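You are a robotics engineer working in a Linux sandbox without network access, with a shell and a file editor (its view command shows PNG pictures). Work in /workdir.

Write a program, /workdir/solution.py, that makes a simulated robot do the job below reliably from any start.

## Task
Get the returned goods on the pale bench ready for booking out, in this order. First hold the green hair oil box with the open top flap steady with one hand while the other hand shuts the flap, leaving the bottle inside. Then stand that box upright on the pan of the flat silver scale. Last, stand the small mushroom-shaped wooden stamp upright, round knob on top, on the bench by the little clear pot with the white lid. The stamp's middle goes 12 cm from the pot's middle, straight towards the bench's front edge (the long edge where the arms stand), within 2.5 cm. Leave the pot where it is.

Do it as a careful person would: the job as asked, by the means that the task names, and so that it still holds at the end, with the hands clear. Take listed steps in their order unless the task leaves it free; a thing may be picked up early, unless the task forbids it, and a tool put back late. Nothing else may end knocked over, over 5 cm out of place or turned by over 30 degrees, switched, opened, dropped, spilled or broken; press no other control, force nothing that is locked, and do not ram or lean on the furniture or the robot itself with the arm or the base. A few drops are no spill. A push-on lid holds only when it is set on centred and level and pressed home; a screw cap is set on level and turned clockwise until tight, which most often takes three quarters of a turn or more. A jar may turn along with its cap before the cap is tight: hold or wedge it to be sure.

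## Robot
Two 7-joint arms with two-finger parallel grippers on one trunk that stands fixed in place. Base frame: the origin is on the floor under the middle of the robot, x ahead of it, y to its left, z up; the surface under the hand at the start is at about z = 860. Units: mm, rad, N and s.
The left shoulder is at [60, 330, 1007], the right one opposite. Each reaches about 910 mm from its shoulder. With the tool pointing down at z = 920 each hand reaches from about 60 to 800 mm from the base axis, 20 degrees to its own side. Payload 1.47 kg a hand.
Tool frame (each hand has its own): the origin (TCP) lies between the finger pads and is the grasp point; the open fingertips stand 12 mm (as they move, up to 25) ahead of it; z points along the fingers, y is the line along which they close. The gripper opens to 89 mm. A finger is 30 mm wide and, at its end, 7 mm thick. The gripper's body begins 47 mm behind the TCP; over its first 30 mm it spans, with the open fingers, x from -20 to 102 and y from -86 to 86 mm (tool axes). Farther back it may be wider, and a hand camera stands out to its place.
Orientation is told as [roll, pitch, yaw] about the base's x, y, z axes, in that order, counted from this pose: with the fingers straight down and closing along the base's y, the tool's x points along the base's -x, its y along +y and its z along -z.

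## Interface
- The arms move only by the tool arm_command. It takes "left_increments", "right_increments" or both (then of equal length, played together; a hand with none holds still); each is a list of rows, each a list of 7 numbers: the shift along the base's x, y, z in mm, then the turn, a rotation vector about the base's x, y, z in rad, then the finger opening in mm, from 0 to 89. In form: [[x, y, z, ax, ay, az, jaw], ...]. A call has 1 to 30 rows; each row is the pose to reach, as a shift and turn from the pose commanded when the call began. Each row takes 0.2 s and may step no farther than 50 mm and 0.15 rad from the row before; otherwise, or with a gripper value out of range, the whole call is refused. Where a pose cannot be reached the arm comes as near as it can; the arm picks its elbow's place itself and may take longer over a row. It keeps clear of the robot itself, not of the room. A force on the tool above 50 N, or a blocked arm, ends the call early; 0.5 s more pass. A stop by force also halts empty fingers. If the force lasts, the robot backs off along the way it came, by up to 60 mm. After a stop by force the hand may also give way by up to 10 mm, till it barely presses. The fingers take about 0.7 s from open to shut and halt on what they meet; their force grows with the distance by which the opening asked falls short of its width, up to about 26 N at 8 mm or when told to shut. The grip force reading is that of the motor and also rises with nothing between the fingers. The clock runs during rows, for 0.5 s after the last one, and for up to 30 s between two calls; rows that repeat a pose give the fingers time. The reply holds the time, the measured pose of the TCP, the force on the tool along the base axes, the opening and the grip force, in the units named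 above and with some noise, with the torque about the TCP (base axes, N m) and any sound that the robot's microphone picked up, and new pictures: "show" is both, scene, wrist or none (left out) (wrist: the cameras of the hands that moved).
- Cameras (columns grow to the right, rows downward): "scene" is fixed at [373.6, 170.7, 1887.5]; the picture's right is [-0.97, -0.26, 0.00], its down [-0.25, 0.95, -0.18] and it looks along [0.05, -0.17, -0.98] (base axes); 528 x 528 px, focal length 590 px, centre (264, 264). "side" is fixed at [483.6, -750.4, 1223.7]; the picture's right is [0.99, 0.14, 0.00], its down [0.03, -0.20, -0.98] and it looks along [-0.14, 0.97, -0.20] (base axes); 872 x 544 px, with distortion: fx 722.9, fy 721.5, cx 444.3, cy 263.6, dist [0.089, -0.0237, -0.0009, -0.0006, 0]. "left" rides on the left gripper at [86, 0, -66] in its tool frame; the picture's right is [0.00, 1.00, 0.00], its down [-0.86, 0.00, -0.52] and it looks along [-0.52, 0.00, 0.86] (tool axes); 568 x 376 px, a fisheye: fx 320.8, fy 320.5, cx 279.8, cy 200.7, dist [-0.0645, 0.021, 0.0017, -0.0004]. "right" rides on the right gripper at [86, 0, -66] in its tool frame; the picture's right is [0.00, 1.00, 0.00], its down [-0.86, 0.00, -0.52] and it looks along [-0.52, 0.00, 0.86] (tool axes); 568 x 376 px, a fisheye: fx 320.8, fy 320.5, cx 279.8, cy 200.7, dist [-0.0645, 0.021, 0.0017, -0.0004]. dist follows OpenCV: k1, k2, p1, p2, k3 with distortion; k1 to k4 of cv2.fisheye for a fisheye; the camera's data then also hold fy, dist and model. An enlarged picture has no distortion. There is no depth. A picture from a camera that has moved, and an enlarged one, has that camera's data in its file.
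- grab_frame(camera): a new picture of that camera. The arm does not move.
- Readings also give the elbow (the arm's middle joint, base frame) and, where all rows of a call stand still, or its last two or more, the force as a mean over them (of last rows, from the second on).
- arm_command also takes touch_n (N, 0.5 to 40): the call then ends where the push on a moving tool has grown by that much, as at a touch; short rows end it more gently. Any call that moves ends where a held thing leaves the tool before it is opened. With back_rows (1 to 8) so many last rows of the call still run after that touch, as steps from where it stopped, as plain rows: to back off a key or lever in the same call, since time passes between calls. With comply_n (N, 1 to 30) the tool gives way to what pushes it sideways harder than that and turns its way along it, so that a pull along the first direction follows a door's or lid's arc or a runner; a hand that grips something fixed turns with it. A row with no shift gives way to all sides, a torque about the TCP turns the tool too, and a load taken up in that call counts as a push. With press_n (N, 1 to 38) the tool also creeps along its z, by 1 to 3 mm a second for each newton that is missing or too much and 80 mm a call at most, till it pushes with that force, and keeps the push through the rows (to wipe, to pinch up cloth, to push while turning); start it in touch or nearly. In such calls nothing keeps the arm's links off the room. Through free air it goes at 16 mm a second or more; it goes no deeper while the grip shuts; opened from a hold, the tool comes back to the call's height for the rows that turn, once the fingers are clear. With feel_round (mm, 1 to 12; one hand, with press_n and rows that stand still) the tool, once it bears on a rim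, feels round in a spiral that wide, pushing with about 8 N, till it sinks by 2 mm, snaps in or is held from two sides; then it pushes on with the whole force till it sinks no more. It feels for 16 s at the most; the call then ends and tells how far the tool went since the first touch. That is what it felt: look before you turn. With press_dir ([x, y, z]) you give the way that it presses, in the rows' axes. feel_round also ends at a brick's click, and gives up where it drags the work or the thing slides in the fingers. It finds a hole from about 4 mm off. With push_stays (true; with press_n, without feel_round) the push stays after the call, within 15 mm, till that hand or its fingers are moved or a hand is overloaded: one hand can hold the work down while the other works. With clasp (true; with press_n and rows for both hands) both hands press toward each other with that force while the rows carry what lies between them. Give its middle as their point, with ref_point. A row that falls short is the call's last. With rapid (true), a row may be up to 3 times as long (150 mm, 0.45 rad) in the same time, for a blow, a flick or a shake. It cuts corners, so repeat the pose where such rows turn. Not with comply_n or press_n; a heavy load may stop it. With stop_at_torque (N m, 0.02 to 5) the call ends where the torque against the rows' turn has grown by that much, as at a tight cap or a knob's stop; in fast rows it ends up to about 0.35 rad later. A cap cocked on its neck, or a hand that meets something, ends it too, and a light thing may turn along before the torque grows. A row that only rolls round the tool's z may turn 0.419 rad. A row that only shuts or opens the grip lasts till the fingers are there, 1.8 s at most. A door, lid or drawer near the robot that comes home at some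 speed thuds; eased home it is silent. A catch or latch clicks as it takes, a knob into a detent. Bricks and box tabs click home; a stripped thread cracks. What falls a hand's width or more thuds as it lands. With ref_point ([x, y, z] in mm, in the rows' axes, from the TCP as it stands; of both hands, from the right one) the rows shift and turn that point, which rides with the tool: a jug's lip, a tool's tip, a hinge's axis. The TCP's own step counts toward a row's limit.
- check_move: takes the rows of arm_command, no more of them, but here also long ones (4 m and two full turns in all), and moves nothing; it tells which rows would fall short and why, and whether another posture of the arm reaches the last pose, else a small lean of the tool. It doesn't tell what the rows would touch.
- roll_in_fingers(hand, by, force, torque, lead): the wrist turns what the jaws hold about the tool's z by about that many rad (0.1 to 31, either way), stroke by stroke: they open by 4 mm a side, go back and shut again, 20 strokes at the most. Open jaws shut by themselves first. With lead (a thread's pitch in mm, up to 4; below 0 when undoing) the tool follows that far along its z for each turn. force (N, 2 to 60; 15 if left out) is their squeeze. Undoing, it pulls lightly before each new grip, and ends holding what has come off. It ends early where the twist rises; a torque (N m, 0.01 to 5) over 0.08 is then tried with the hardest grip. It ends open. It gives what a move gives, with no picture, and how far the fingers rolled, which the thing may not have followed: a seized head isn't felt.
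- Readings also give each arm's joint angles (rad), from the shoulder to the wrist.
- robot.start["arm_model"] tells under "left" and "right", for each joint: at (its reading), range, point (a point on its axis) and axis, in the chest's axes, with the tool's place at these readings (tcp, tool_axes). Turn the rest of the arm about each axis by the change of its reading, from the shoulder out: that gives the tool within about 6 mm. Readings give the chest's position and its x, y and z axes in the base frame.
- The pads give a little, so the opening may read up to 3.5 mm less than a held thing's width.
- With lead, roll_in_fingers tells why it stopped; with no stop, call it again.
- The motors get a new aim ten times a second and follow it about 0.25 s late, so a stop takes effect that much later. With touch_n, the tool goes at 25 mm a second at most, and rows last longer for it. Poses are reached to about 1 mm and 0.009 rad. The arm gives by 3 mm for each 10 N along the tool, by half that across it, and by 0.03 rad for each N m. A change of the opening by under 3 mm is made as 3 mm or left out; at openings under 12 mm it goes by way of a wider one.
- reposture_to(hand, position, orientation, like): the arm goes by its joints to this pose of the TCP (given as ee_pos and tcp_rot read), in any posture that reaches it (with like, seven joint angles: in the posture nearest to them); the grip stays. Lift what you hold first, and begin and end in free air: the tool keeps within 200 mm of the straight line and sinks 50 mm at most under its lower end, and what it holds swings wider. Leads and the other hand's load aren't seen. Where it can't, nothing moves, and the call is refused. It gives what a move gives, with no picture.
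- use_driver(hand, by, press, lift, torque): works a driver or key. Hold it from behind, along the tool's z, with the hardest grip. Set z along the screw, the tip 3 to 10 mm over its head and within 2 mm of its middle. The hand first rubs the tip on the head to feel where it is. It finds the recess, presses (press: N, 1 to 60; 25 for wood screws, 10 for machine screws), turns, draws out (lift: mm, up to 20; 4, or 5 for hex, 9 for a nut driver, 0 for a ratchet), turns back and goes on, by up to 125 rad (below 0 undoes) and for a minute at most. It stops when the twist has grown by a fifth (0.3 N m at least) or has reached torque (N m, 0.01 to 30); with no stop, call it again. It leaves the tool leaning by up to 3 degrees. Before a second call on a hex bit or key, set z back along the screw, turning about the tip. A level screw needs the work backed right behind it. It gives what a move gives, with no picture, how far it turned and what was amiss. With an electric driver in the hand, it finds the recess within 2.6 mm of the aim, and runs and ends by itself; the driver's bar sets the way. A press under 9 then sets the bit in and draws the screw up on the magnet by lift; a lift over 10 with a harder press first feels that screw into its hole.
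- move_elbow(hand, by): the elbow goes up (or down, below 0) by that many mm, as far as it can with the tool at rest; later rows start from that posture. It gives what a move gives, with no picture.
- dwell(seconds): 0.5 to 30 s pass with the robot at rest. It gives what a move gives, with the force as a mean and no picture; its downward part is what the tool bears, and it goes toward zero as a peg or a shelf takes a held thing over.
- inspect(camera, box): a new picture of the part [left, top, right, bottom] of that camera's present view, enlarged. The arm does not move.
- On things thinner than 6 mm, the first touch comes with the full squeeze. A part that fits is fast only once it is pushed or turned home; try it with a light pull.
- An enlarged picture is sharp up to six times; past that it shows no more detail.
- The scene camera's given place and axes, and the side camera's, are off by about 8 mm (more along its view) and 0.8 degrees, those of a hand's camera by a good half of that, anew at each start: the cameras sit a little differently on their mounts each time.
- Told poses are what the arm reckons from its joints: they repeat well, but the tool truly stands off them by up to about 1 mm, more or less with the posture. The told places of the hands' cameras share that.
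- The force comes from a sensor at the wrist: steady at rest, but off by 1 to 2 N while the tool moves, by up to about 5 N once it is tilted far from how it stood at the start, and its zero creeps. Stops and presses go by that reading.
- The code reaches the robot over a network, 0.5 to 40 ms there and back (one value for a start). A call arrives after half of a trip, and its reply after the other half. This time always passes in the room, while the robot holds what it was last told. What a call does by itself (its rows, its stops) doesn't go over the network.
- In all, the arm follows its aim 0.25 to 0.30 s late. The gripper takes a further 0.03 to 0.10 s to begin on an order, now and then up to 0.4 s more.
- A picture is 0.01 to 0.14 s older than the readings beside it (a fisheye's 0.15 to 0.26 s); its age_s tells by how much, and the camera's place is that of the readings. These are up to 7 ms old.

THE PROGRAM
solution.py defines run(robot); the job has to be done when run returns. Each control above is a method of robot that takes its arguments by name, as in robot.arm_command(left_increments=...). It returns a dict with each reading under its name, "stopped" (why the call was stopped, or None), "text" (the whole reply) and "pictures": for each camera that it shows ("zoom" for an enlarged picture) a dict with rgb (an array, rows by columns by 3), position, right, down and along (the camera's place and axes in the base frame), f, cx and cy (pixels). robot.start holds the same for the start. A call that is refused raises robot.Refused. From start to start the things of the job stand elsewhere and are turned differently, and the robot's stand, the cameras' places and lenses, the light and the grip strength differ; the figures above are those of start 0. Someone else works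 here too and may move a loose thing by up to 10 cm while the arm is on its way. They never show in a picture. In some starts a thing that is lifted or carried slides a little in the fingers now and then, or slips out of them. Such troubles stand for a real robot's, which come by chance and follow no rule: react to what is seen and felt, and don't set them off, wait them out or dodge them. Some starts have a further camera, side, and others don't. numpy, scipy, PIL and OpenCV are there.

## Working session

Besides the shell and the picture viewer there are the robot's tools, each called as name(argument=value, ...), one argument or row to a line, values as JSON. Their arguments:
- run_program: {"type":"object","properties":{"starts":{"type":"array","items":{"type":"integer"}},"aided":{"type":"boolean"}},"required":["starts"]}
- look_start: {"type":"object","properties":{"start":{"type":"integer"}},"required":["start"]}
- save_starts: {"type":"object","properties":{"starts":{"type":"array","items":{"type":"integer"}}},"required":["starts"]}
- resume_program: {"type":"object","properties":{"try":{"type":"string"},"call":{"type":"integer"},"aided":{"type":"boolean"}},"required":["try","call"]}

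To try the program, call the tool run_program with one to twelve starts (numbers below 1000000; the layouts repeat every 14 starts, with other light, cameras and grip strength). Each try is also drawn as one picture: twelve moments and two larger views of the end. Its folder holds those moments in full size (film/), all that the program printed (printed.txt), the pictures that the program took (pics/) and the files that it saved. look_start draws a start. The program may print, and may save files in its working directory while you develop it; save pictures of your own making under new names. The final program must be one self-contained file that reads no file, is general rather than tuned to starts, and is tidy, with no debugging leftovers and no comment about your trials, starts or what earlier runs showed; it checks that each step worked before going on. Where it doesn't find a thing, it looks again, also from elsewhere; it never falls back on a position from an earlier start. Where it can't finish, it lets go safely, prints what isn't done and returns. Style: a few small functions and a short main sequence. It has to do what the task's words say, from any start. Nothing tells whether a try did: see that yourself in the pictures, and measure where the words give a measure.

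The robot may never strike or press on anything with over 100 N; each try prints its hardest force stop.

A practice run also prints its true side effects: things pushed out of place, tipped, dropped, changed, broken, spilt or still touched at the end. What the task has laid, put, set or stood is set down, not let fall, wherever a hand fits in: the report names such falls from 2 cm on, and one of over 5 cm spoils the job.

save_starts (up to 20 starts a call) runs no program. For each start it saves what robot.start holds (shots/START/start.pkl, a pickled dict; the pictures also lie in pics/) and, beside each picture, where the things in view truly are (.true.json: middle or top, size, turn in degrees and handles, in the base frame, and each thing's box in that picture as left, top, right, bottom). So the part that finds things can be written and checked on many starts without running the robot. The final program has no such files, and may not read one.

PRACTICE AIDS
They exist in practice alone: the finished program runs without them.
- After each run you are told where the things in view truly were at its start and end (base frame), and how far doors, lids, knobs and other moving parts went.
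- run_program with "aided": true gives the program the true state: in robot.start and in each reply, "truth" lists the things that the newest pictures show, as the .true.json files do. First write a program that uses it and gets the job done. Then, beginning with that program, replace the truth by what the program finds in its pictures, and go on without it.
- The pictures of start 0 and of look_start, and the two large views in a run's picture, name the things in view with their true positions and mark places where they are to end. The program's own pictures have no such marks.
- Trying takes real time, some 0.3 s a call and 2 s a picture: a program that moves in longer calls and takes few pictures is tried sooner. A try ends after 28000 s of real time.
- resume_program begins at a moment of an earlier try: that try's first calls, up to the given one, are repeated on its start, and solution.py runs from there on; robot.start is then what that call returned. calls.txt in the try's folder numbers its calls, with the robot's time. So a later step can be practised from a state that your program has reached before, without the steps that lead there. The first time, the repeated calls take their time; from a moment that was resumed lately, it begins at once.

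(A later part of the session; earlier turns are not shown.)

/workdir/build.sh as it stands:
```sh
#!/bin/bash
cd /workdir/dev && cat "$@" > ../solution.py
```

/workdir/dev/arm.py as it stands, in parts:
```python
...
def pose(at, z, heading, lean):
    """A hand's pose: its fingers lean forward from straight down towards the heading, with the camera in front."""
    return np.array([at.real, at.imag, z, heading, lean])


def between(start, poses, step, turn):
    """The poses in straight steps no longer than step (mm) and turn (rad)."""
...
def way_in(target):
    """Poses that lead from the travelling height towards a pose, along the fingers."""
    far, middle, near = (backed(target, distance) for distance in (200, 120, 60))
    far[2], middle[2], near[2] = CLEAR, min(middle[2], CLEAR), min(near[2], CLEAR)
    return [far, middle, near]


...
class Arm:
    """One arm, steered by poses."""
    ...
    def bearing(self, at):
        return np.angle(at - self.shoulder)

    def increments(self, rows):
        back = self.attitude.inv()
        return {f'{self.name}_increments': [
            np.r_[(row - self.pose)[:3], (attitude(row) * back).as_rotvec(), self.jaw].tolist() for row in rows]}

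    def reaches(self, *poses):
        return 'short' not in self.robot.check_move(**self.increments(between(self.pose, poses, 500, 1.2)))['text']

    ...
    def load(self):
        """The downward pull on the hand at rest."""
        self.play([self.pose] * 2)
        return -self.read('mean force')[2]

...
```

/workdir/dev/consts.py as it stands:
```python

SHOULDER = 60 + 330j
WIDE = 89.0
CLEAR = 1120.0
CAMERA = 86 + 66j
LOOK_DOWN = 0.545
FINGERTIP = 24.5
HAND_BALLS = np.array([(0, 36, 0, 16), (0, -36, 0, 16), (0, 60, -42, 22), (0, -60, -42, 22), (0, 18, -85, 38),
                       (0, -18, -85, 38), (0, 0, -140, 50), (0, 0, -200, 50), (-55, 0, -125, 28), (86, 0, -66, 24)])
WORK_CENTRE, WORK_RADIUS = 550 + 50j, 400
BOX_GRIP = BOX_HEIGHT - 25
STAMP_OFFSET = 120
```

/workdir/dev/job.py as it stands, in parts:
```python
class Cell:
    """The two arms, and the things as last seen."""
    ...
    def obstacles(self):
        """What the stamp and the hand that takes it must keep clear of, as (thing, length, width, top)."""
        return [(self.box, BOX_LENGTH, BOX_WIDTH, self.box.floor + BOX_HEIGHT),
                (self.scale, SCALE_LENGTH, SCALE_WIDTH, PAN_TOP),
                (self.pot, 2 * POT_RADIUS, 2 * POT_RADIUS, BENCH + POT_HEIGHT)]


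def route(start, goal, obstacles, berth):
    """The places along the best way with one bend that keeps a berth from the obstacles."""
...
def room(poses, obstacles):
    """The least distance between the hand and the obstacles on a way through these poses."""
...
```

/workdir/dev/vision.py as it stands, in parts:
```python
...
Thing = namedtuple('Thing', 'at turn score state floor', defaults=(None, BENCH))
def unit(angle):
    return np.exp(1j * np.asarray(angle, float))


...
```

```bash
cd /workdir && cat dev/vision.py
```

```text
from collections import namedtuple
from functools import partial
from itertools import chain, product

import cv2
import numpy as np
from scipy.spatial.transform import Rotation

# Places on the bench are complex numbers x + iy (mm); a turn is a complex number of length 1.
BENCH = 860.0
BOX_LENGTH, BOX_WIDTH, BOX_HEIGHT = 56.0, 45.0, 152.0
SCALE_LENGTH, SCALE_WIDTH, SCALE_HEIGHT = 220.0, 170.0, 18.0
PAN_TOP = BENCH + SCALE_HEIGHT
PAN, DISPLAY, TARE = 18, -84, -86 - 55j
POT_RADIUS, POT_HEIGHT = 25.5, 43.0
KNOB_HEIGHT, KNOB_RADIUS = 61.0, 15.5
PIXEL = 2.0

Thing = namedtuple('Thing', 'at turn score state floor', defaults=(None, BENCH))


def unit(angle):
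    return np.exp(1j * np.asarray(angle, float))


def circle(radius, count=24):
    return radius * unit(np.linspace(0, 2 * np.pi, count + 1))


def rectangle(length, width, rounding=0.0):
    corners = [complex(x * (length / 2 - rounding), y * (width / 2 - rounding)) + rounding * unit(np.pi / 2 * (k + part))
               for k, (x, y) in enumerate([(1, 1), (-1, 1), (-1, -1), (1, -1)]) for part in np.linspace(0, 1, 4)]
    return np.array(corners + corners[:1])


def trace(*lines):
    """Evenly spaced points along the polylines, and the doubled direction of each point's normal."""
    points, normals = [], []
    for line in lines:
        run = np.r_[0, np.cumsum(abs(np.diff(line)) + 1e-9)]
        spaced = np.interp(np.linspace(0, run[-1], int(run[-1] / PIXEL) + 2), run, line)
        points.append((spaced[1:] + spaced[:-1]) / 2)
        normals.append(-unit(2 * np.angle(np.diff(spaced))))
    return np.concatenate(points), np.concatenate(normals)


def gap(points, thing, length, width):
    """How far points lie outside a thing's rectangle; negative inside."""
    local = (points - thing.at) / thing.turn
    x, y = abs(local.real) - length / 2, abs(local.imag) - width / 2
    return np.hypot(np.maximum(x, 0), np.maximum(y, 0)) + np.minimum(np.maximum(x, y), 0)


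def project(pic, at, z):
    """Columns and rows at which a picture shows these points."""
    rays = np.stack([at.real, at.imag, np.full(at.shape, z)], -1) - pic['position']
    x, y, depth = (rays @ np.array(pic[axis]) for axis in ('right', 'down', 'along'))
    slope = (x + 1j * y) / np.maximum(depth, 1)
    r = abs(slope) + 1e-9
    if pic.get('model') == 'fisheye':
        slope *= np.arctan(r) / r * np.polyval([*pic['dist'][::-1], 1], np.arctan(r) ** 2)
    elif 'dist' in pic:
        slope *= np.polyval([pic['dist'][1], pic['dist'][0], 1], r ** 2)
    columns, rows = pic['cx'] + pic['f'] * slope.real, pic['cy'] + pic.get('fy', pic['f']) * slope.imag
    return np.float32(columns - 0.5), np.float32(rows - 0.5)


class View:
    """A picture laid flat on the level plane at height z: its colours relative to the bench, and its edges."""

    def __init__(self, pic, z, centre, radius, blur=0.7):
        self.eye, self.eye_z, self.z = complex(*pic['position'][:2]), pic['position'][2], z
        self.corner = centre - radius * (1 + 1j)
        size = int(2 * radius / PIXEL)
        fine = (np.arange(2 * size) - 0.5) * PIXEL / 2
        image = np.dstack([pic['rgb'], np.ones(pic['rgb'].shape[:2])]).astype(np.float32)
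        flat = cv2.remap(image, *project(pic, self.corner + fine + 1j * fine[:, None], z), cv2.INTER_LINEAR)
        flat = cv2.resize(flat, (size, size), interpolation=cv2.INTER_AREA)
        self.seen = cv2.erode(flat[..., 3], np.ones((7, 7))) > 0.99
        pixels = pic['rgb'][::4, ::4].reshape(-1, 3)
        shade = pixels.sum(1)
        bench = np.median(pixels[shade >= np.median(shade)], axis=0)
        self.red, self.green, self.blue = np.moveaxis(np.log((flat[..., :3] + 15) / (bench + 15)), 2, 0) * self.seen
        self.light = (self.red + self.green + self.blue) / 3
        self.greenness, self.redness = self.green - (self.red + self.blue) / 2, self.red - self.blue
        layers = cv2.GaussianBlur(np.dstack([self.light, 2.5 * self.greenness, self.redness]), (0, 0), blur)
        down, across = np.gradient(layers, axis=(0, 1))
        squared = (across + 1j * down) ** 2
        energy = abs(squared).sum(2)
        strongest = cv2.dilate(energy, np.ones((5, 5)))
        self.edges = squared.sum(2) / np.sqrt((energy + (0.01 / blur) ** 2) * (strongest + (0.01 / blur) ** 2))
        self.edges *= cv2.erode(np.uint8(self.seen), np.ones((7, 7)))

    def cast(self, at, z):
        """Where points at height z appear on this plane."""
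        return self.eye + (at - self.eye) * (self.eye_z - self.z) / (self.eye_z - z)

    def sample(self, layer, at):
        cell = (np.asarray(at) - self.corner) / PIXEL
        rows, columns = (np.clip(np.rint(part).astype(int), 0, len(layer) - 1) for part in (cell.imag, cell.real))
        return layer[rows, columns]

    def median(self, layer, at):
        return np.median(self.sample(layer, at))

    def support(self, points, normals):
        """How well the picture's edges follow each point of a traced line, up to 1."""
        return (self.sample(self.edges, points) * normals.conj()).real

    def shows(self, *lines):
        """How well the picture's edges follow these polylines, given a little play."""
        points, normals = trace(*lines)
        return max(self.support(points + play, normals).mean() for play in [0, *circle(2.2, 8)])

    def outlines(self, shapes, angles, count):
        """The places and turns at which one of these closed lines fits the edges best."""
        reach = int(max(abs(shape).max() for shape in shapes) / PIXEL) + 2
        parts = [np.float32(self.edges.real), np.float32(self.edges.imag)]
        best, turns = np.zeros(self.seen.shape), np.ones(self.seen.shape, complex)
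        for (points, normals), turn in product(map(trace, shapes), unit(np.radians(angles))):
            cells = points * turn / PIXEL + reach * (1 + 1j)
            kernel = np.zeros((2 * reach + 1,) * 2, complex)
            np.add.at(kernel, (np.rint(cells.imag).astype(int), np.rint(cells.real).astype(int)), normals * turn ** 2)
            fit = sum(cv2.filter2D(part, -1, np.float32(weights), borderType=cv2.BORDER_CONSTANT)
                      for part, weights in zip(parts, (kernel.real, kernel.imag))) / len(points)
            turns[fit > best] = turn
            best = np.maximum(best, fit)
        rows, columns = np.nonzero((best == cv2.dilate(best, np.ones((7, 7)))) & (best > 0.3))
        order = np.argsort(-best[rows, columns])[:count]
        return [Thing(self.corner + PIXEL * complex(column, row), turns[row, column], best[row, column])
                for row, column in zip(rows[order], columns[order])]


def best_of(things, least):
    return max((thing for thing in things if thing.score > least), key=lambda thing: thing.score, default=None)


def flap_evidence(view, box):
    """How clearly a raised flap shows on the side 1j * box.turn, over the opening or by its edges beyond the rim."""
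    covered = np.mean(view.sample(view.light, box.at + box.turn * (np.linspace(-22, 22, 12) + 17j)) > -0.7)
    raised, evidence = BOX_WIDTH * np.array([0, 1, 1, 0]), []
    for angle in np.radians(np.arange(60, 150, 2)):
        corners = BOX_LENGTH / 2 * np.array([-1, -1, 1, 1]) + 1j * (BOX_WIDTH / 2 - raised * np.cos(angle))
        points, normals = trace(view.cast(box.at + box.turn * corners, view.z + raised * np.sin(angle)))
        beyond = gap(points, box, BOX_LENGTH, BOX_WIDTH) > 4
        evidence.append(np.mean(beyond * (view.support(points, normals) - 0.2)))
    return covered + max(evidence)


def find_box(pic, centre, radius, floors=(BENCH, PAN_TOP)):
    """The box by its top: dark round a cap when open, green when shut. A raised flap's hinge is at 1j * turn."""
    shapes = [rectangle(BOX_LENGTH - less, BOX_WIDTH - less) for less in (0, 3)]
    margin = trace(rectangle(BOX_LENGTH - 9, BOX_WIDTH - 9))[0]
    views = {floor: View(pic, floor + BOX_HEIGHT, centre, radius + BOX_LENGTH) for floor in floors}
    found = []
    for floor, view in views.items():
        for box in view.outlines(shapes, range(-90, 90, 3), 60):
            inside = box.at + box.turn * margin
            dark = np.mean(view.sample(view.light, inside) < -0.8)
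            if dark > 0.4 and view.shows(view.cast(box.at + circle(12), view.z - 8)) > 0.45:
                found.append(box._replace(state='open', floor=floor, score=box.score + 0.1))
            elif view.median(view.greenness, inside) > 0.03:
                found.append(box._replace(state='shut' if dark < 0.15 else 'open', floor=floor))
    box = best_of(found, 0.47)
    return box and max(box, box._replace(turn=-box.turn), key=lambda way: flap_evidence(views[box.floor], way))


def find_scale(pic, centre, radius):
    """The scale by its outline; the display and the tare button mark its near end."""
    view = View(pic, PAN_TOP, centre, radius + SCALE_LENGTH / 2, blur=1.1)
    found = []
    shapes = [rectangle(SCALE_LENGTH - less, SCALE_WIDTH - less, 22) for less in (1, 7)]
    for scale in view.outlines(shapes, range(-90, 90, 2), 3):
        marks = {turn: view.shows(scale.at + turn * (DISPLAY + rectangle(26, 60)), scale.at + turn * (TARE + circle(9)))
                 for turn in (scale.turn, -scale.turn)}
        turn = max(marks, key=marks.get)
        if marks[turn] > 0.2:
            found.append(scale._replace(turn=turn))
    return best_of(found, 0.55)


def find_pot(pic, centre, radius):
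    """The pot by its round white lid."""
    view = View(pic, BENCH + POT_HEIGHT, centre, radius)
    found = []
    for pot in view.outlines([circle(POT_RADIUS)], [0], 8):
        lid = pot.at + circle(POT_RADIUS / 2)
        if view.median(view.light, lid) > -0.15 and abs(view.median(view.redness, lid)) < 0.2:
            found.append(pot)
    return best_of(found, 0.6)


def stamp_parts(tipping):
    """Base, neck and knob of a stamp tipped over by this rotation vector, as (places, heights) about its knob."""
    def rings(*levels):
        return [(z, point) for z, radius in levels for point in circle(radius, 12)]
    parts = ([(z, point) for z in (3, 18) for point in rectangle(30, 60)], rings((18, 8), (42, 7)),
             rings((42, 7), (54, 13.5), (62, KNOB_RADIUS), (70, 13.5), (76, 7)))
    parts = [Rotation.from_rotvec(tipping).apply([(point.real, point.imag, z - KNOB_HEIGHT) for z, point in part])
             for part in parts]
    knob = BENCH + (KNOB_RADIUS if any(tipping) else KNOB_HEIGHT)
    return [(part[:, 0] + 1j * part[:, 1], part[:, 2] + knob) for part in parts]


def fit_stamp(view, blob, parts, turn):
    """Lay a stamp's shadow over a blob of the view; gives the knob's place and how well the two overlap."""
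    def middle(mask):
        return PIXEL * np.mean(columns + 1j * rows) if len(rows) else 0

    left, top, width, height = cv2.boundingRect(blob)
    blob = np.pad(blob[top:top + height, left:left + width], 30)
    corner = view.corner + PIXEL * complex(left - 30, top - 30)
    at = corner + middle(blob)
    for _ in range(3):
        shadow = np.zeros_like(blob)
        for places, heights in parts:
            cells = (view.cast(at + turn * places, heights) - corner) / PIXEL
            cv2.fillConvexPoly(shadow, cv2.convexHull(np.int32(16 * np.c_[cells.real, cells.imag])), 1, shift=4)
        at += middle(blob) - middle(shadow)
    return Thing(at, turn, (shadow & blob).sum() / (shadow | blob).sum())


def find_stamp(pic, centre, radius):
    """The stamp by its colour and shape, upright or lying; a lying one's knob points along turn."""
    view = View(pic, BENCH + 20, centre, radius)
    wood = np.uint8((abs(view.red - view.green - 0.38) < 0.23) & (view.green - view.blue > 0.12))
    count, labels, sizes, _ = cv2.connectedComponentsWithStats(wood)
    postures = [('upright', stamp_parts([0, 0, 0]), 1), ('lying', stamp_parts([0, np.pi / 2, 0]), 1),
                ('lying', stamp_parts([1.92, 0, 0]), 1j)]
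    found = []
    for label in range(1, count):
        if 1200 < sizes[label, cv2.CC_STAT_AREA] * PIXEL ** 2 < 5500:
            blob = np.uint8(labels == label)
            found += [fit_stamp(view, blob, parts, turn * way)._replace(state=state, turn=turn)
                      for state, parts, way in postures for turn in unit(np.radians(np.arange(0, 360, 8)))]
    return best_of(found, 0.7)


def find_edge(pic, centre, radius):
    """The bench's front edge, a long step from dark to pale ahead of the robot; turn points out over it."""
    view = View(pic, BENCH, centre, radius)
    light = np.where(view.seen, view.light, np.nan)
    turns, offsets = unit(np.radians(np.arange(-40, 41))), np.arange(150, 450, 3)
    lines = offsets[:, None] + 1j * np.arange(-350, 351, 10)
    inside, outside = (view.sample(light, turns[:, None, None] * (lines + side)) for side in (4, -4))
    fit = np.mean((abs(inside) < 0.4) & (inside - outside > 0.2), axis=2)
    turn, offset = np.unravel_index(fit.argmax(), fit.shape)
    return best_of([Thing(turns[turn] * offsets[offset], -turns[turn], fit.max())], 0.45)
```

```bash
cd /workdir && ls runs/014_start121 runs/014_start121/film && python3 dev/lg.py runs/014_start121 'SEE|STEP|STOP' | tail -40; cat dev/lg.py; cat dev/data.py; cat dev/t_close.py
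```

```text
runs/014_start121:
calls.txt
film
film.png
log.txt
pics
printed.txt
solution.py

runs/014_start121/film:
00_0s.png
01_11s.png
02_23s.png
03_28s.png
04_44s.png
05_64s.png
06_80s.png
07_98s.png
08_117s.png
09_131s.png
10_154s.png
11_179s.png
SEE find_edge r 400 cam [325,198,1896] ('0.93',219,0,-180,None,860)
SEE find_pot r 400 cam [325,198,1896] ('0.84',530,-190,0,None,860)
SEE find_pot r 130 cam [530,-189,1222] ('0.83',546,-188,0,None,860)
SEE find_stamp r 400 cam [325,198,1896] ('0.82',698,209,8,'upright',860)
SEE find_stamp r 130 cam [655,173,1227] ('0.82',716,208,0,'upright',860)
SEE find_scale r 400 cam [325,198,1896] ('0.75',556,250,0,None,860)
SEE find_scale r 130 cam [556,250,1221] ('0.83',576,250,0,None,860)
SEE find_scale r 130 cam [576,250,1221] ('0.84',576,250,0,None,860)
SEE find_box r 400 cam [325,198,1896] ('0.78',390,104,0,'open',878)
SEE find_box r 130 cam [390,104,1221] ('0.97',406,100,-3,'open',860)
STEP shut_flap
SEE find_box r 50 cam [406,100,1221] ('0.94',406,100,-3,'open',860)
SEE find_box r 50 cam [406,100,1221] ('0.95',406,100,-3,'open',860)
SEE find_box r 50 cam [406,100,1221] ('0.93',406,100,-3,'open',860)
l 67.4 [405.58,92.01,1029.5,-0.05,0] j 0 at [405.7,91.7,1037.3] F [-0.1,0.2,1.2] w 0 22.7 {t6} STOP 16 (left hand): force; the thud
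SEE find_pot r 130 cam [545,-188,1222] ('0.82',546,-188,0,None,860)
SEE find_stamp r 130 cam [672,172,1227] ('0.83',716,209,0,'upright',860)
SEE find_scale r 130 cam [575,250,1221] ('0.84',576,250,0,None,860)
SEE find_box r 130 cam [405,101,1222] ('0.77',400,102,-3,'shut',860)
STEP weigh_box
SEE find_box r 50 cam [485,98,1187] ('0.84',402,100,177,'shut',860)
SEE find_box r 50 cam [487,96,1174] ('0.81',402,100,-3,'shut',860)
SEE find_box r 50 cam [488,95,1113] ('0.69',400,100,-3,'shut',860)
l 151.7 [594,250,976,-0.46,0] j 39 at [594.2,250,1005.2] F [0.2,0,-1.4] w 44.1 14 {t3} STOP 11 (left hand): force; the
SEE find_pot r 130 cam [546,-187,1223] ('0.83',546,-188,0,None,860)
SEE find_stamp r 130 cam [673,174,1228] ('0.85',716,207,0,'upright',860)
SEE find_scale r 130 cam [576,250,1221] ('0.81',576,250,0,None,860)
SEE find_box r 130 cam [593,250,1221] ('0.74',596,246,153,'shut',878)
STEP place_stamp
import sys,re
pat=sys.argv[2] if len(sys.argv)>2 else '.'
for l in open(sys.argv[1]+'/log.txt'):
    if re.search(pat,l):
        l=re.sub(r'np\.float64\((.*?)\)',r'\1',l); l=re.sub(r'\.0\b','',l); l=l.replace(', ',',').replace("{'show': 'wrist'}",'pic').replace("'touch_n': ",'t').replace('stopped in row ','').replace('the force on the tool changed by as much as was asked','force').replace('returned hair oil ','').replace('hair oil box ','')
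        print(re.sub(r' +',' ',l.strip())[:150])
import json,glob,pickle,cv2,numpy as np,os
def load(f):
    p=json.load(open(f[:-4]+'.json')); p['rgb']=cv2.imread(f)[:,:,::-1].copy(); p['file']=f
    return p
def truth(i):
    T={}
    for f in glob.glob(f'/workdir/shots/{i%14}/pics/*.true.json'):
        for t in json.load(open(f))['things']: T.setdefault(t['name'],t)
    b=np.array(T['returned hair oil box']['centre'][:2])
    return dict(box=b,stamp=np.array(T['rubber stamp']['centre'][:2]),scale=b+[170,150],pot=b+[140,-290],edge=b[0]-160)
def shots():
    for i in sorted(int(d.split('/')[-1]) for d in glob.glob('/workdir/shots/*')):
        s=pickle.load(open(f'/workdir/shots/{i}/start.pkl','rb'))
        for k,p in s['pictures'].items():
            p['file']=f'{i}_{k}'; yield i,k,p
import sys,time; sys.path[:0]=['/workdir/dev','/workdir']
from data import *; import vision; from vision import *
vision.DEBUG=True
def rep(c,t):
    if not c: return '--'
    e=c.at-t
    return f"{'BAD' if abs(e)>20 else ''}{c.score:.2f} {e.real:.0f},{e.imag:.0f},{np.degrees(np.angle(c.turn)):.0f} {c.state or ''}"
for d in sys.argv[1:]:
    print(d)
    for p in pickle.load(open(d+'/shots.pkl','rb')):
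        T=p['truth']; xy=lambda n:complex(*T[n].get('centre',T[n].get('top'))[:2])
        b=xy('returned hair oil box'); tag=p['tag']
        if tag=='scale': r=rep(find_scale(p,b+170+150j,150),b+170+150j)
        elif tag=='pot': r=rep(find_pot(p,b+140-290j,150),b+140-290j)
        elif tag in('stamp','lying','scene'): k=complex(*T['rubber stamp']['handles'][0][:2]); r=rep(find_stamp(p,k,150),k)
        else: r=rep(find_box(p,b,150),b)
        print('  ',tag,r)
```

```bash
cd /workdir && ls shots/9 shots/9/pics 2>/dev/null; python3 - <<'E'
import json,glob
for f in sorted(glob.glob('/workdir/shots/9/pics/*scene*.true.json'))[:1]:
    d=json.load(open(f))
    for t in (d if isinstance(d,list) else d.get('things',d)): print(t)
E
```

```text
shots/9:
pics
start.pkl

shots/9/pics:
000_left.json
000_left.png
000_left.true.json
000_right.json
000_right.png
000_right.true.json
000_scene.json
000_scene.png
000_scene.true.json
000_side.json
000_side.png
000_side.true.json
{'name': 'returned hair oil box', 'centre': [410.0, 100.0, 936.0], 'size': [56.0, 45.0, 152.0], 'yaw': 0.0, 'tilt': 0, 'foot_top_z': [860.0, 1012.0], 'box': [263, 205, 305, 258]}
{'name': 'hair oil box flap', 'centre': [410.0, 126.0, 1037.0], 'handles': [[410.0, 130.0, 1055.0]], 'moves': 'turns', 'axis': [-1.0, 0.0, 0.0], 'pivot': [410.0, 123.0, 1013.0], 'now': 100.0, 'shut_open': [0.0, 160.0], 'box': [272, 193, 309, 216]}
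{'name': 'check scale pan', 'top': [598.0, 250.0, 878.0], 'size': [146.0, 140.0], 'yaw': -90.0}
{'name': 'rubber stamp', 'centre': [720.0, 208.0, 899.0], 'size': [62.0, 32.0, 78.0], 'yaw': -90.0, 'tilt': 0, 'foot_top_z': [860.0, 938.0], 'handles': [[720.0, 208.0, 921.0]], 'box': [448, 221, 480, 257]}
{'name': 'bench front strip', 'top': [370.0, -50.0, 860.0], 'size': [1460.0, 240.0], 'yaw': -90.0}
{'name': 'hair oil flask', 'centre': [410.0, 100.0, 933.0], 'size': [49.0, 38.0, 141.0], 'yaw': 0.0, 'tilt': 0, 'foot_top_z': [863.0, 1004.0], 'box': [267, 217, 299, 241]}
{'name': 'sample pot lid', 'centre': [550.0, -190.0, 897.0], 'size': [51.0, 51.0, 12.0], 'yaw': -90.0, 'tilt': 0, 'foot_top_z': [891.0, 903.0], 'box': [292, 407, 323, 439]}
{'name': 'check scale tare button', 'centre': [494.0, 195.0, 879.0], 'handles': [[494.0, 195.0, 881.0]], 'moves': 'slides', 'axis': [0.0, 0.0, -1.0], 'now': -0.0, 'shut_open': [0.0, 2.0], 'box': [336, 201, 346, 211]}
{'name': 'sample pot', 'centre': [550.0, -190.0, 880.0], 'size': [45.0, 45.0, 40.0], 'yaw': -90.0, 'tilt': 0, 'foot_top_z': [860.0, 900.0]}
{'name': 'check scale', 'centre': [580.0, 250.0, 869.0], 'size': [170.0, 220.0, 18.0], 'yaw': -90.0, 'tilt': 0, 'foot_top_z': [860.0, 878.0], 'box': [326, 137, 462, 252]}
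{'name': 'return slip card', 'centre': [440.0, 500.0, 860.0], 'size': [127.0, 76.0, 1.0], 'yaw': -90.0, 'tilt': 0, 'foot_top_z': [860.0, 861.0], 'box': [332, 22, 387, 91]}
```

View /workdir/runs/014_start121/film.png

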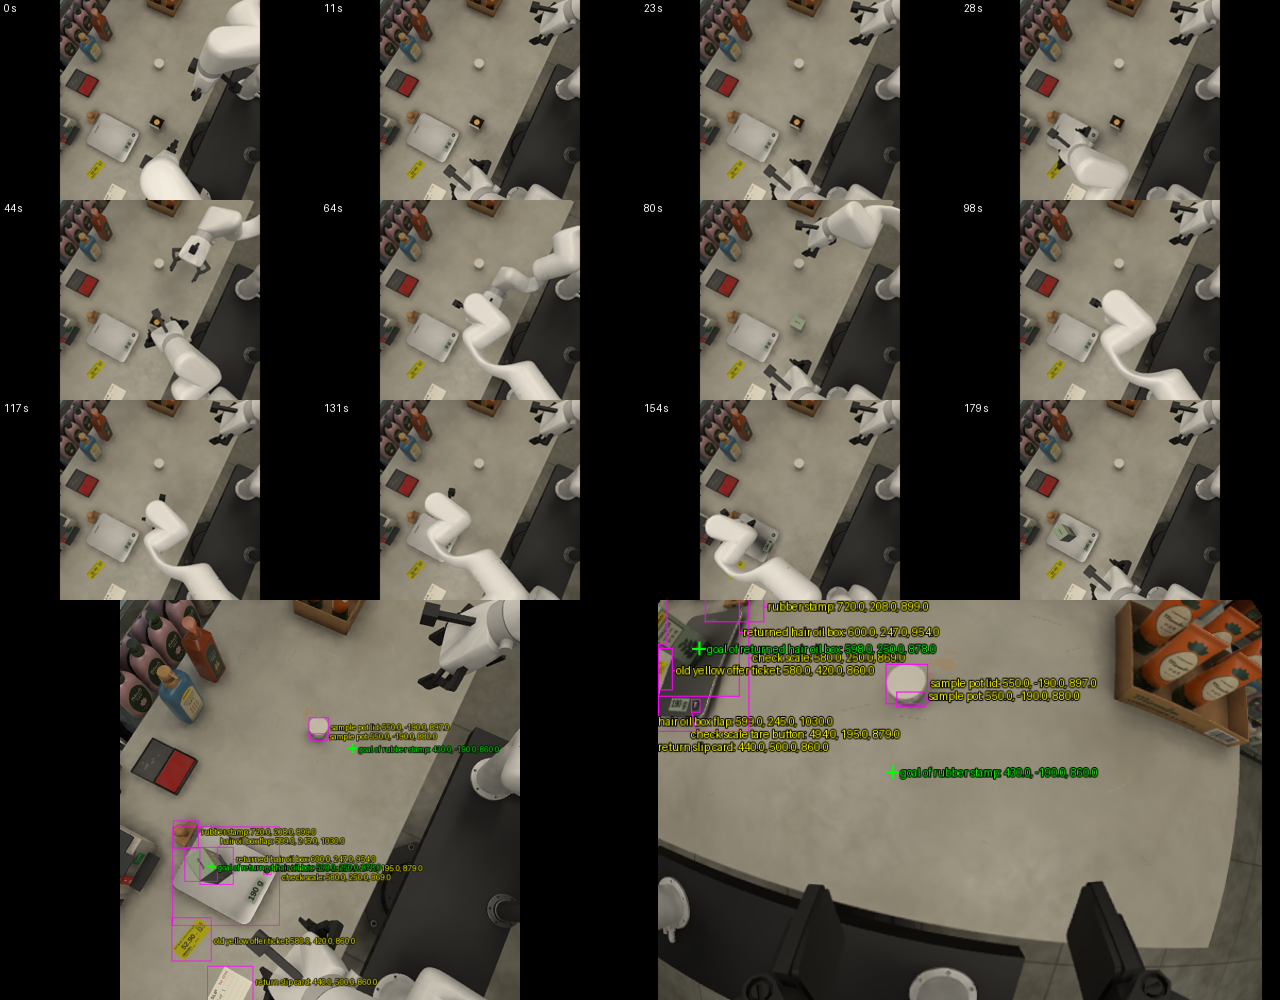

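```bash
cd /workdir && tail -30 runs/014_start121/calls.txt | cut -c1-250; cat runs/014_start121/printed.txt; grep -c check_move runs/014_start121/calls.txt
```

```text
108 160.4 s arm_command
109 161.9 s arm_command
110 161.9 s check_move
111 161.9 s check_move
112 165.4 s arm_command
113 166.9 s arm_command
114 171.1 s arm_command
115 171.1 s check_move
116 173.0 s arm_command
117 173.7 s arm_command
118 174.7 s check_move
119 175.4 s arm_command
120 176.2 s arm_command
121 176.8 s check_move
122 176.8 s check_move
123 176.8 s check_move
124 176.8 s check_move
125 176.8 s check_move
126 176.8 s check_move
127 176.8 s check_move
128 176.8 s check_move
129 176.8 s check_move
130 176.8 s check_move
131 176.8 s check_move
132 176.8 s check_move
133 176.8 s check_move
134 176.9 s check_move
135 176.9 s check_move
136 176.9 s check_move
137 178.7 s arm_command
shut_ weigh place Not done no hand has the room and the reach to take the stamp
36
```

```bash
cd /workdir && cat > dev/exp2.py <<'E'


def run(robot):
    R = Arm(robot, 'right'); L = Arm(robot, 'left')
    for a, h in ((R, 0.2), (L, -0.2)):
        a.pose[3:] = h, LOOK_DOWN
    at = 718 + 208j
    for arm in (R, L):
      for lean in (0.55, 0.7, 0.8, 0.9, 1.0, 1.15):
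        line = ''
        for swing in np.arange(-0.9, 0.61, 0.15):
            g = pose(at, 918, arm.bearing(at) + swing, lean)
            line += ' ' + ''.join('Y' if arm.reaches(p) else '-' for p in way_in(g) + [g, g + [0, 0, 14, 0, 0]])
        print(arm.name[0], lean, line)
    print(R.bearing(at), L.bearing(at))
E
./build.sh vision.py consts.py arm.py exp2.py
```

```text
(no output)
```

resume_program(
  try="014_start121",
  call=137,
)

```text
start 121: the program ran to its end; ended at 180 s after 660 calls; force stops 0; side effects: none; picture: runs/015_start121/film.png
truly, at the start (base frame, mm): returned hair oil box middle [410.0, 100.0, 936.0], turned 0.0 degrees; hair oil box flap middle [410.0, 126.0, 1037.0], turned to 100.0 degrees (shut 0.0, open 160.0); check scale pan top [598.0, 250.0, 878.0], turned -90.0 degrees; rubber stamp middle [720.0, 208.0, 899.0], turned -90.0 degrees; bench front strip top [370.0, -50.0, 860.0], turned -90.0 degrees; hair oil flask middle [410.0, 100.0, 933.0], turned 0.0 degrees; check scale tare button middle [494.0, 195.0, 879.0], slid to -0.0 (shut 0.0, open 2.0); sample pot lid middle [550.0, -190.0, 897.0], turned -90.0 degrees; sample pot middle [550.0, -190.0, 880.0], turned -90.0 degrees
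truly, at the end (base frame, mm): returned hair oil box middle [600.0, 247.0, 954.0], turned -26.0 degrees; hair oil box flap middle [599.0, 245.0, 1030.0], turned to -0.0 degrees (shut 0.0, open 160.0); check scale pan top [598.0, 250.0, 878.0], turned -90.0 degrees; rubber stamp middle [720.0, 208.0, 899.0], turned -90.0 degrees; bench front strip top [370.0, -50.0, 860.0], turned -90.0 degrees; hair oil flask middle [600.0, 247.0, 951.0], turned -25.0 degrees; check scale tare button middle [494.0, 195.0, 879.0], slid to -0.0 (shut 0.0, open 2.0); sample pot lid middle [550.0, -190.0, 897.0], turned -90.0 degrees; sample pot middle [550.0, -190.0, 880.0], turned -90.0 degrees; check scale middle [580.0, 250.0, 869.0], turned -90.0 degrees; return slip card middle [440.0, 500.0, 860.0], turned -90.0 degrees; old yellow offer ticket middle [580.0, 420.0, 860.0], turned -102.0 degrees
truly, parts that move: hair oil box flap turns from 0 (shut) to 160 (open) degrees: 100 at the start, -0 to 100 on the way, -0 at the end; check scale tare button slides from 0 (shut) to 2 (open) mm: -0 at the start, -0 to -0 on the way, -0 at the end; copper brown shampoo bottle pump slides from 0 (shut) to 8 (open) mm: -0 at the start, -0 to -0 on the way, -0 at the end; slate blue tester bottle pump slides from 0 (shut) to 8 (open) mm: -0 at the start, -0 to -0 on the way, -0 at the end; green print key slides from 0 (shut) to 4 (open) mm: -0 at the start, -0 to -0 on the way, -0 at the end; ticket roll lid turns from 0 (shut) to 105 (open) degrees: -0 at the start, -0 to -0 on the way, -0 at the end; ticket station power switch turns from -8 (shut) to 8 (open) degrees: 8 at the start, 8 to 8 on the way, 8 at the end
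r 0.55  ----- ----- ----- YY--- YYY-- YYY-- YYY-- YYY-- YYY-- YY--- -----
r 0.7  ----- -Y--- YYY-- YYYYY YYYYY YYYYY YYYYY YYYYY YYYYY YYYYY YYY--
r 0.8  ----- YYY-- YYYYY YYYYY YYYYY YYYYY YYYYY YYYYY YYYYY YYYYY YYYYY
r 0.9  -Y--- -YY-- YYYYY YYYYY YYYYY YYYYY YYYYY YYYYY YYYYY YYYYY YYYYY
r 1.0  -YY-- -YYYY YYYYY YYYYY YYYYY YYYYY YYYYY YYYYY YYYYY YYYYY YYYYY
r 1.15  -YY-- -YYYY YYYYY YYYYY YYYYY YYYYY YYYYY YYYYY YYYYY YYYYY YYYYY
l 0.55  YYYYY YYYYY YYYYY YYYYY YYYYY YYYYY YYYYY YYYYY YYYYY YYYYY YYYYY
l 0.7  YYYYY YYYYY YYYYY YYYYY YYYYY YYYYY YYYYY YYYYY YYYYY YYYYY YYYYY
l 0.8  YYYYY YYYYY YYYYY YYYYY YYYYY YYYYY YYYYY YYYYY YYYYY YYYYY YYYYY
l 0.9  YYYYY YYYYY YYYYY YYYYY YYYYY YYYYY YYYYY YYYYY YYYYY YYYYY YYYYY
l 1.0  YYYYY YYYYY YYYYY YYYYY YYYYY YYYYY YYYYY YYYYY YYYYY YYYYY YYYYY
l 1.15  YYYYY YYYYY YYYYY YYYYY YYYYY YYYYY YYYYY YYYYY YYYYY YYYYY YYYYY
0.6853983850905737 -0.18332849248760513
```

```bash
cd /workdir && cat > dev/exp2.py <<'E'


def run(robot):
    cell = Cell(robot)
    for a, h in ((cell.right, 0.2), (cell.left, -0.2)):
        a.pose[3:] = h, LOOK_DOWN
    cell.edge = Thing(250, -1, 1); cell.pot = Thing(546-188j, 1, 1); cell.stamp = Thing(716+207j, 1, 1, 'upright')
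    cell.scale = Thing(576+250j, 1, 1); cell.box = Thing(596+246j, unit(np.radians(153)), 1, 'shut', 878)
    way = route(cell.stamp.at, cell.stamp_goal, cell.obstacles(), 55)
    print(way)
    z = 918
    for arm, swing, lean in product([cell.right], np.arange(-0.6, 0.65, 0.2), (0.8,)):
        heading = arm.bearing(cell.stamp.at) + swing
        poses = [pose(way[0], z, heading, lean)] + [pose(at, z + 14, heading, lean) for at in way]
        poses = way_in(poses[0]) + poses + way_in(poses[-1])[::-1]
        t = robot.check_move(**arm.increments(between(arm.pose, poses, 500, 1.2)))['text']
        print(round(heading, 2), lean, round(room(poses, cell.obstacles())), t[:330])
E
./build.sh vision.py consts.py arm.py job.py exp2.py
```

```text
(no output)
```

resume_program(
  try="014_start121",
  call=137,
)

```text
start 121: the program ran to its end; ended at 179 s after 7 calls; force stops 0; side effects: none; picture: runs/016_start121/film.png
truly, at the start (base frame, mm): returned hair oil box middle [410.0, 100.0, 936.0], turned 0.0 degrees; hair oil box flap middle [410.0, 126.0, 1037.0], turned to 100.0 degrees (shut 0.0, open 160.0); check scale pan top [598.0, 250.0, 878.0], turned -90.0 degrees; rubber stamp middle [720.0, 208.0, 899.0], turned -90.0 degrees; bench front strip top [370.0, -50.0, 860.0], turned -90.0 degrees; hair oil flask middle [410.0, 100.0, 933.0], turned 0.0 degrees; check scale tare button middle [494.0, 195.0, 879.0], slid to -0.0 (shut 0.0, open 2.0); sample pot lid middle [550.0, -190.0, 897.0], turned -90.0 degrees; sample pot middle [550.0, -190.0, 880.0], turned -90.0 degrees
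truly, at the end (base frame, mm): returned hair oil box middle [600.0, 247.0, 954.0], turned -26.0 degrees; hair oil box flap middle [599.0, 245.0, 1030.0], turned to -0.0 degrees (shut 0.0, open 160.0); check scale pan top [598.0, 250.0, 878.0], turned -90.0 degrees; rubber stamp middle [720.0, 208.0, 899.0], turned -90.0 degrees; bench front strip top [370.0, -50.0, 860.0], turned -90.0 degrees; check scale tare button middle [494.0, 195.0, 879.0], slid to -0.0 (shut 0.0, open 2.0); sample pot lid middle [550.0, -190.0, 897.0], turned -90.0 degrees; sample pot middle [550.0, -190.0, 880.0], turned -90.0 degrees; check scale middle [580.0, 250.0, 869.0], turned -90.0 degrees; return slip card middle [440.0, 500.0, 860.0], turned -90.0 degrees; old yellow offer ticket middle [580.0, 420.0, 860.0], turned -102.0 degrees
truly, parts that move: hair oil box flap turns from 0 (shut) to 160 (open) degrees: 100 at the start, -0 to 100 on the way, -0 at the end; check scale tare button slides from 0 (shut) to 2 (open) mm: -0 at the start, -0 to -0 on the way, -0 at the end
[(716+207j), np.complex128(781+189.5j), (426-188j)]
0.09 0.8 -38 right hand would fall short: row 7 (row 7: the arm is stretched; short by 65.0 mm and 0.0 rad; another posture of the arm reaches the last pose)
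0.29 0.8 -22 right hand would fall short: row 7 (row 7: the arm is stretched; short by 38.0 mm and 0.0 rad; another posture of the arm reaches the last pose)
0.49 0.8 -22 right hand would fall short: row 6 (row 6: the arm is stretched; short by 22.0 mm and 0.0 rad; another posture of the arm reaches the last pose)
0.69 0.8 -10 right hand would fall short: row 6 (row 6: the arm is stretched; short by 19.0 mm and 0.0 rad; another posture of the arm reaches the last pose)
0.89 0.8 3 right hand would fall short: row 6 (row 6: the arm is stretched; short by 24.0 mm and 0.0 rad; another posture of the arm reaches the last pose)
1.09 0.8 14 right hand would fall short: row 6 (row 6: the arm is stretched; short by 41.0 mm and 0.0 rad; another posture of the arm reaches the last pose)
1.29 0.8 20 right hand would fall short: row 6, 7 (row 6: the arm is stretched; short by 66.0 mm and 0.0 rad; another posture of the arm reaches the last pose)
```

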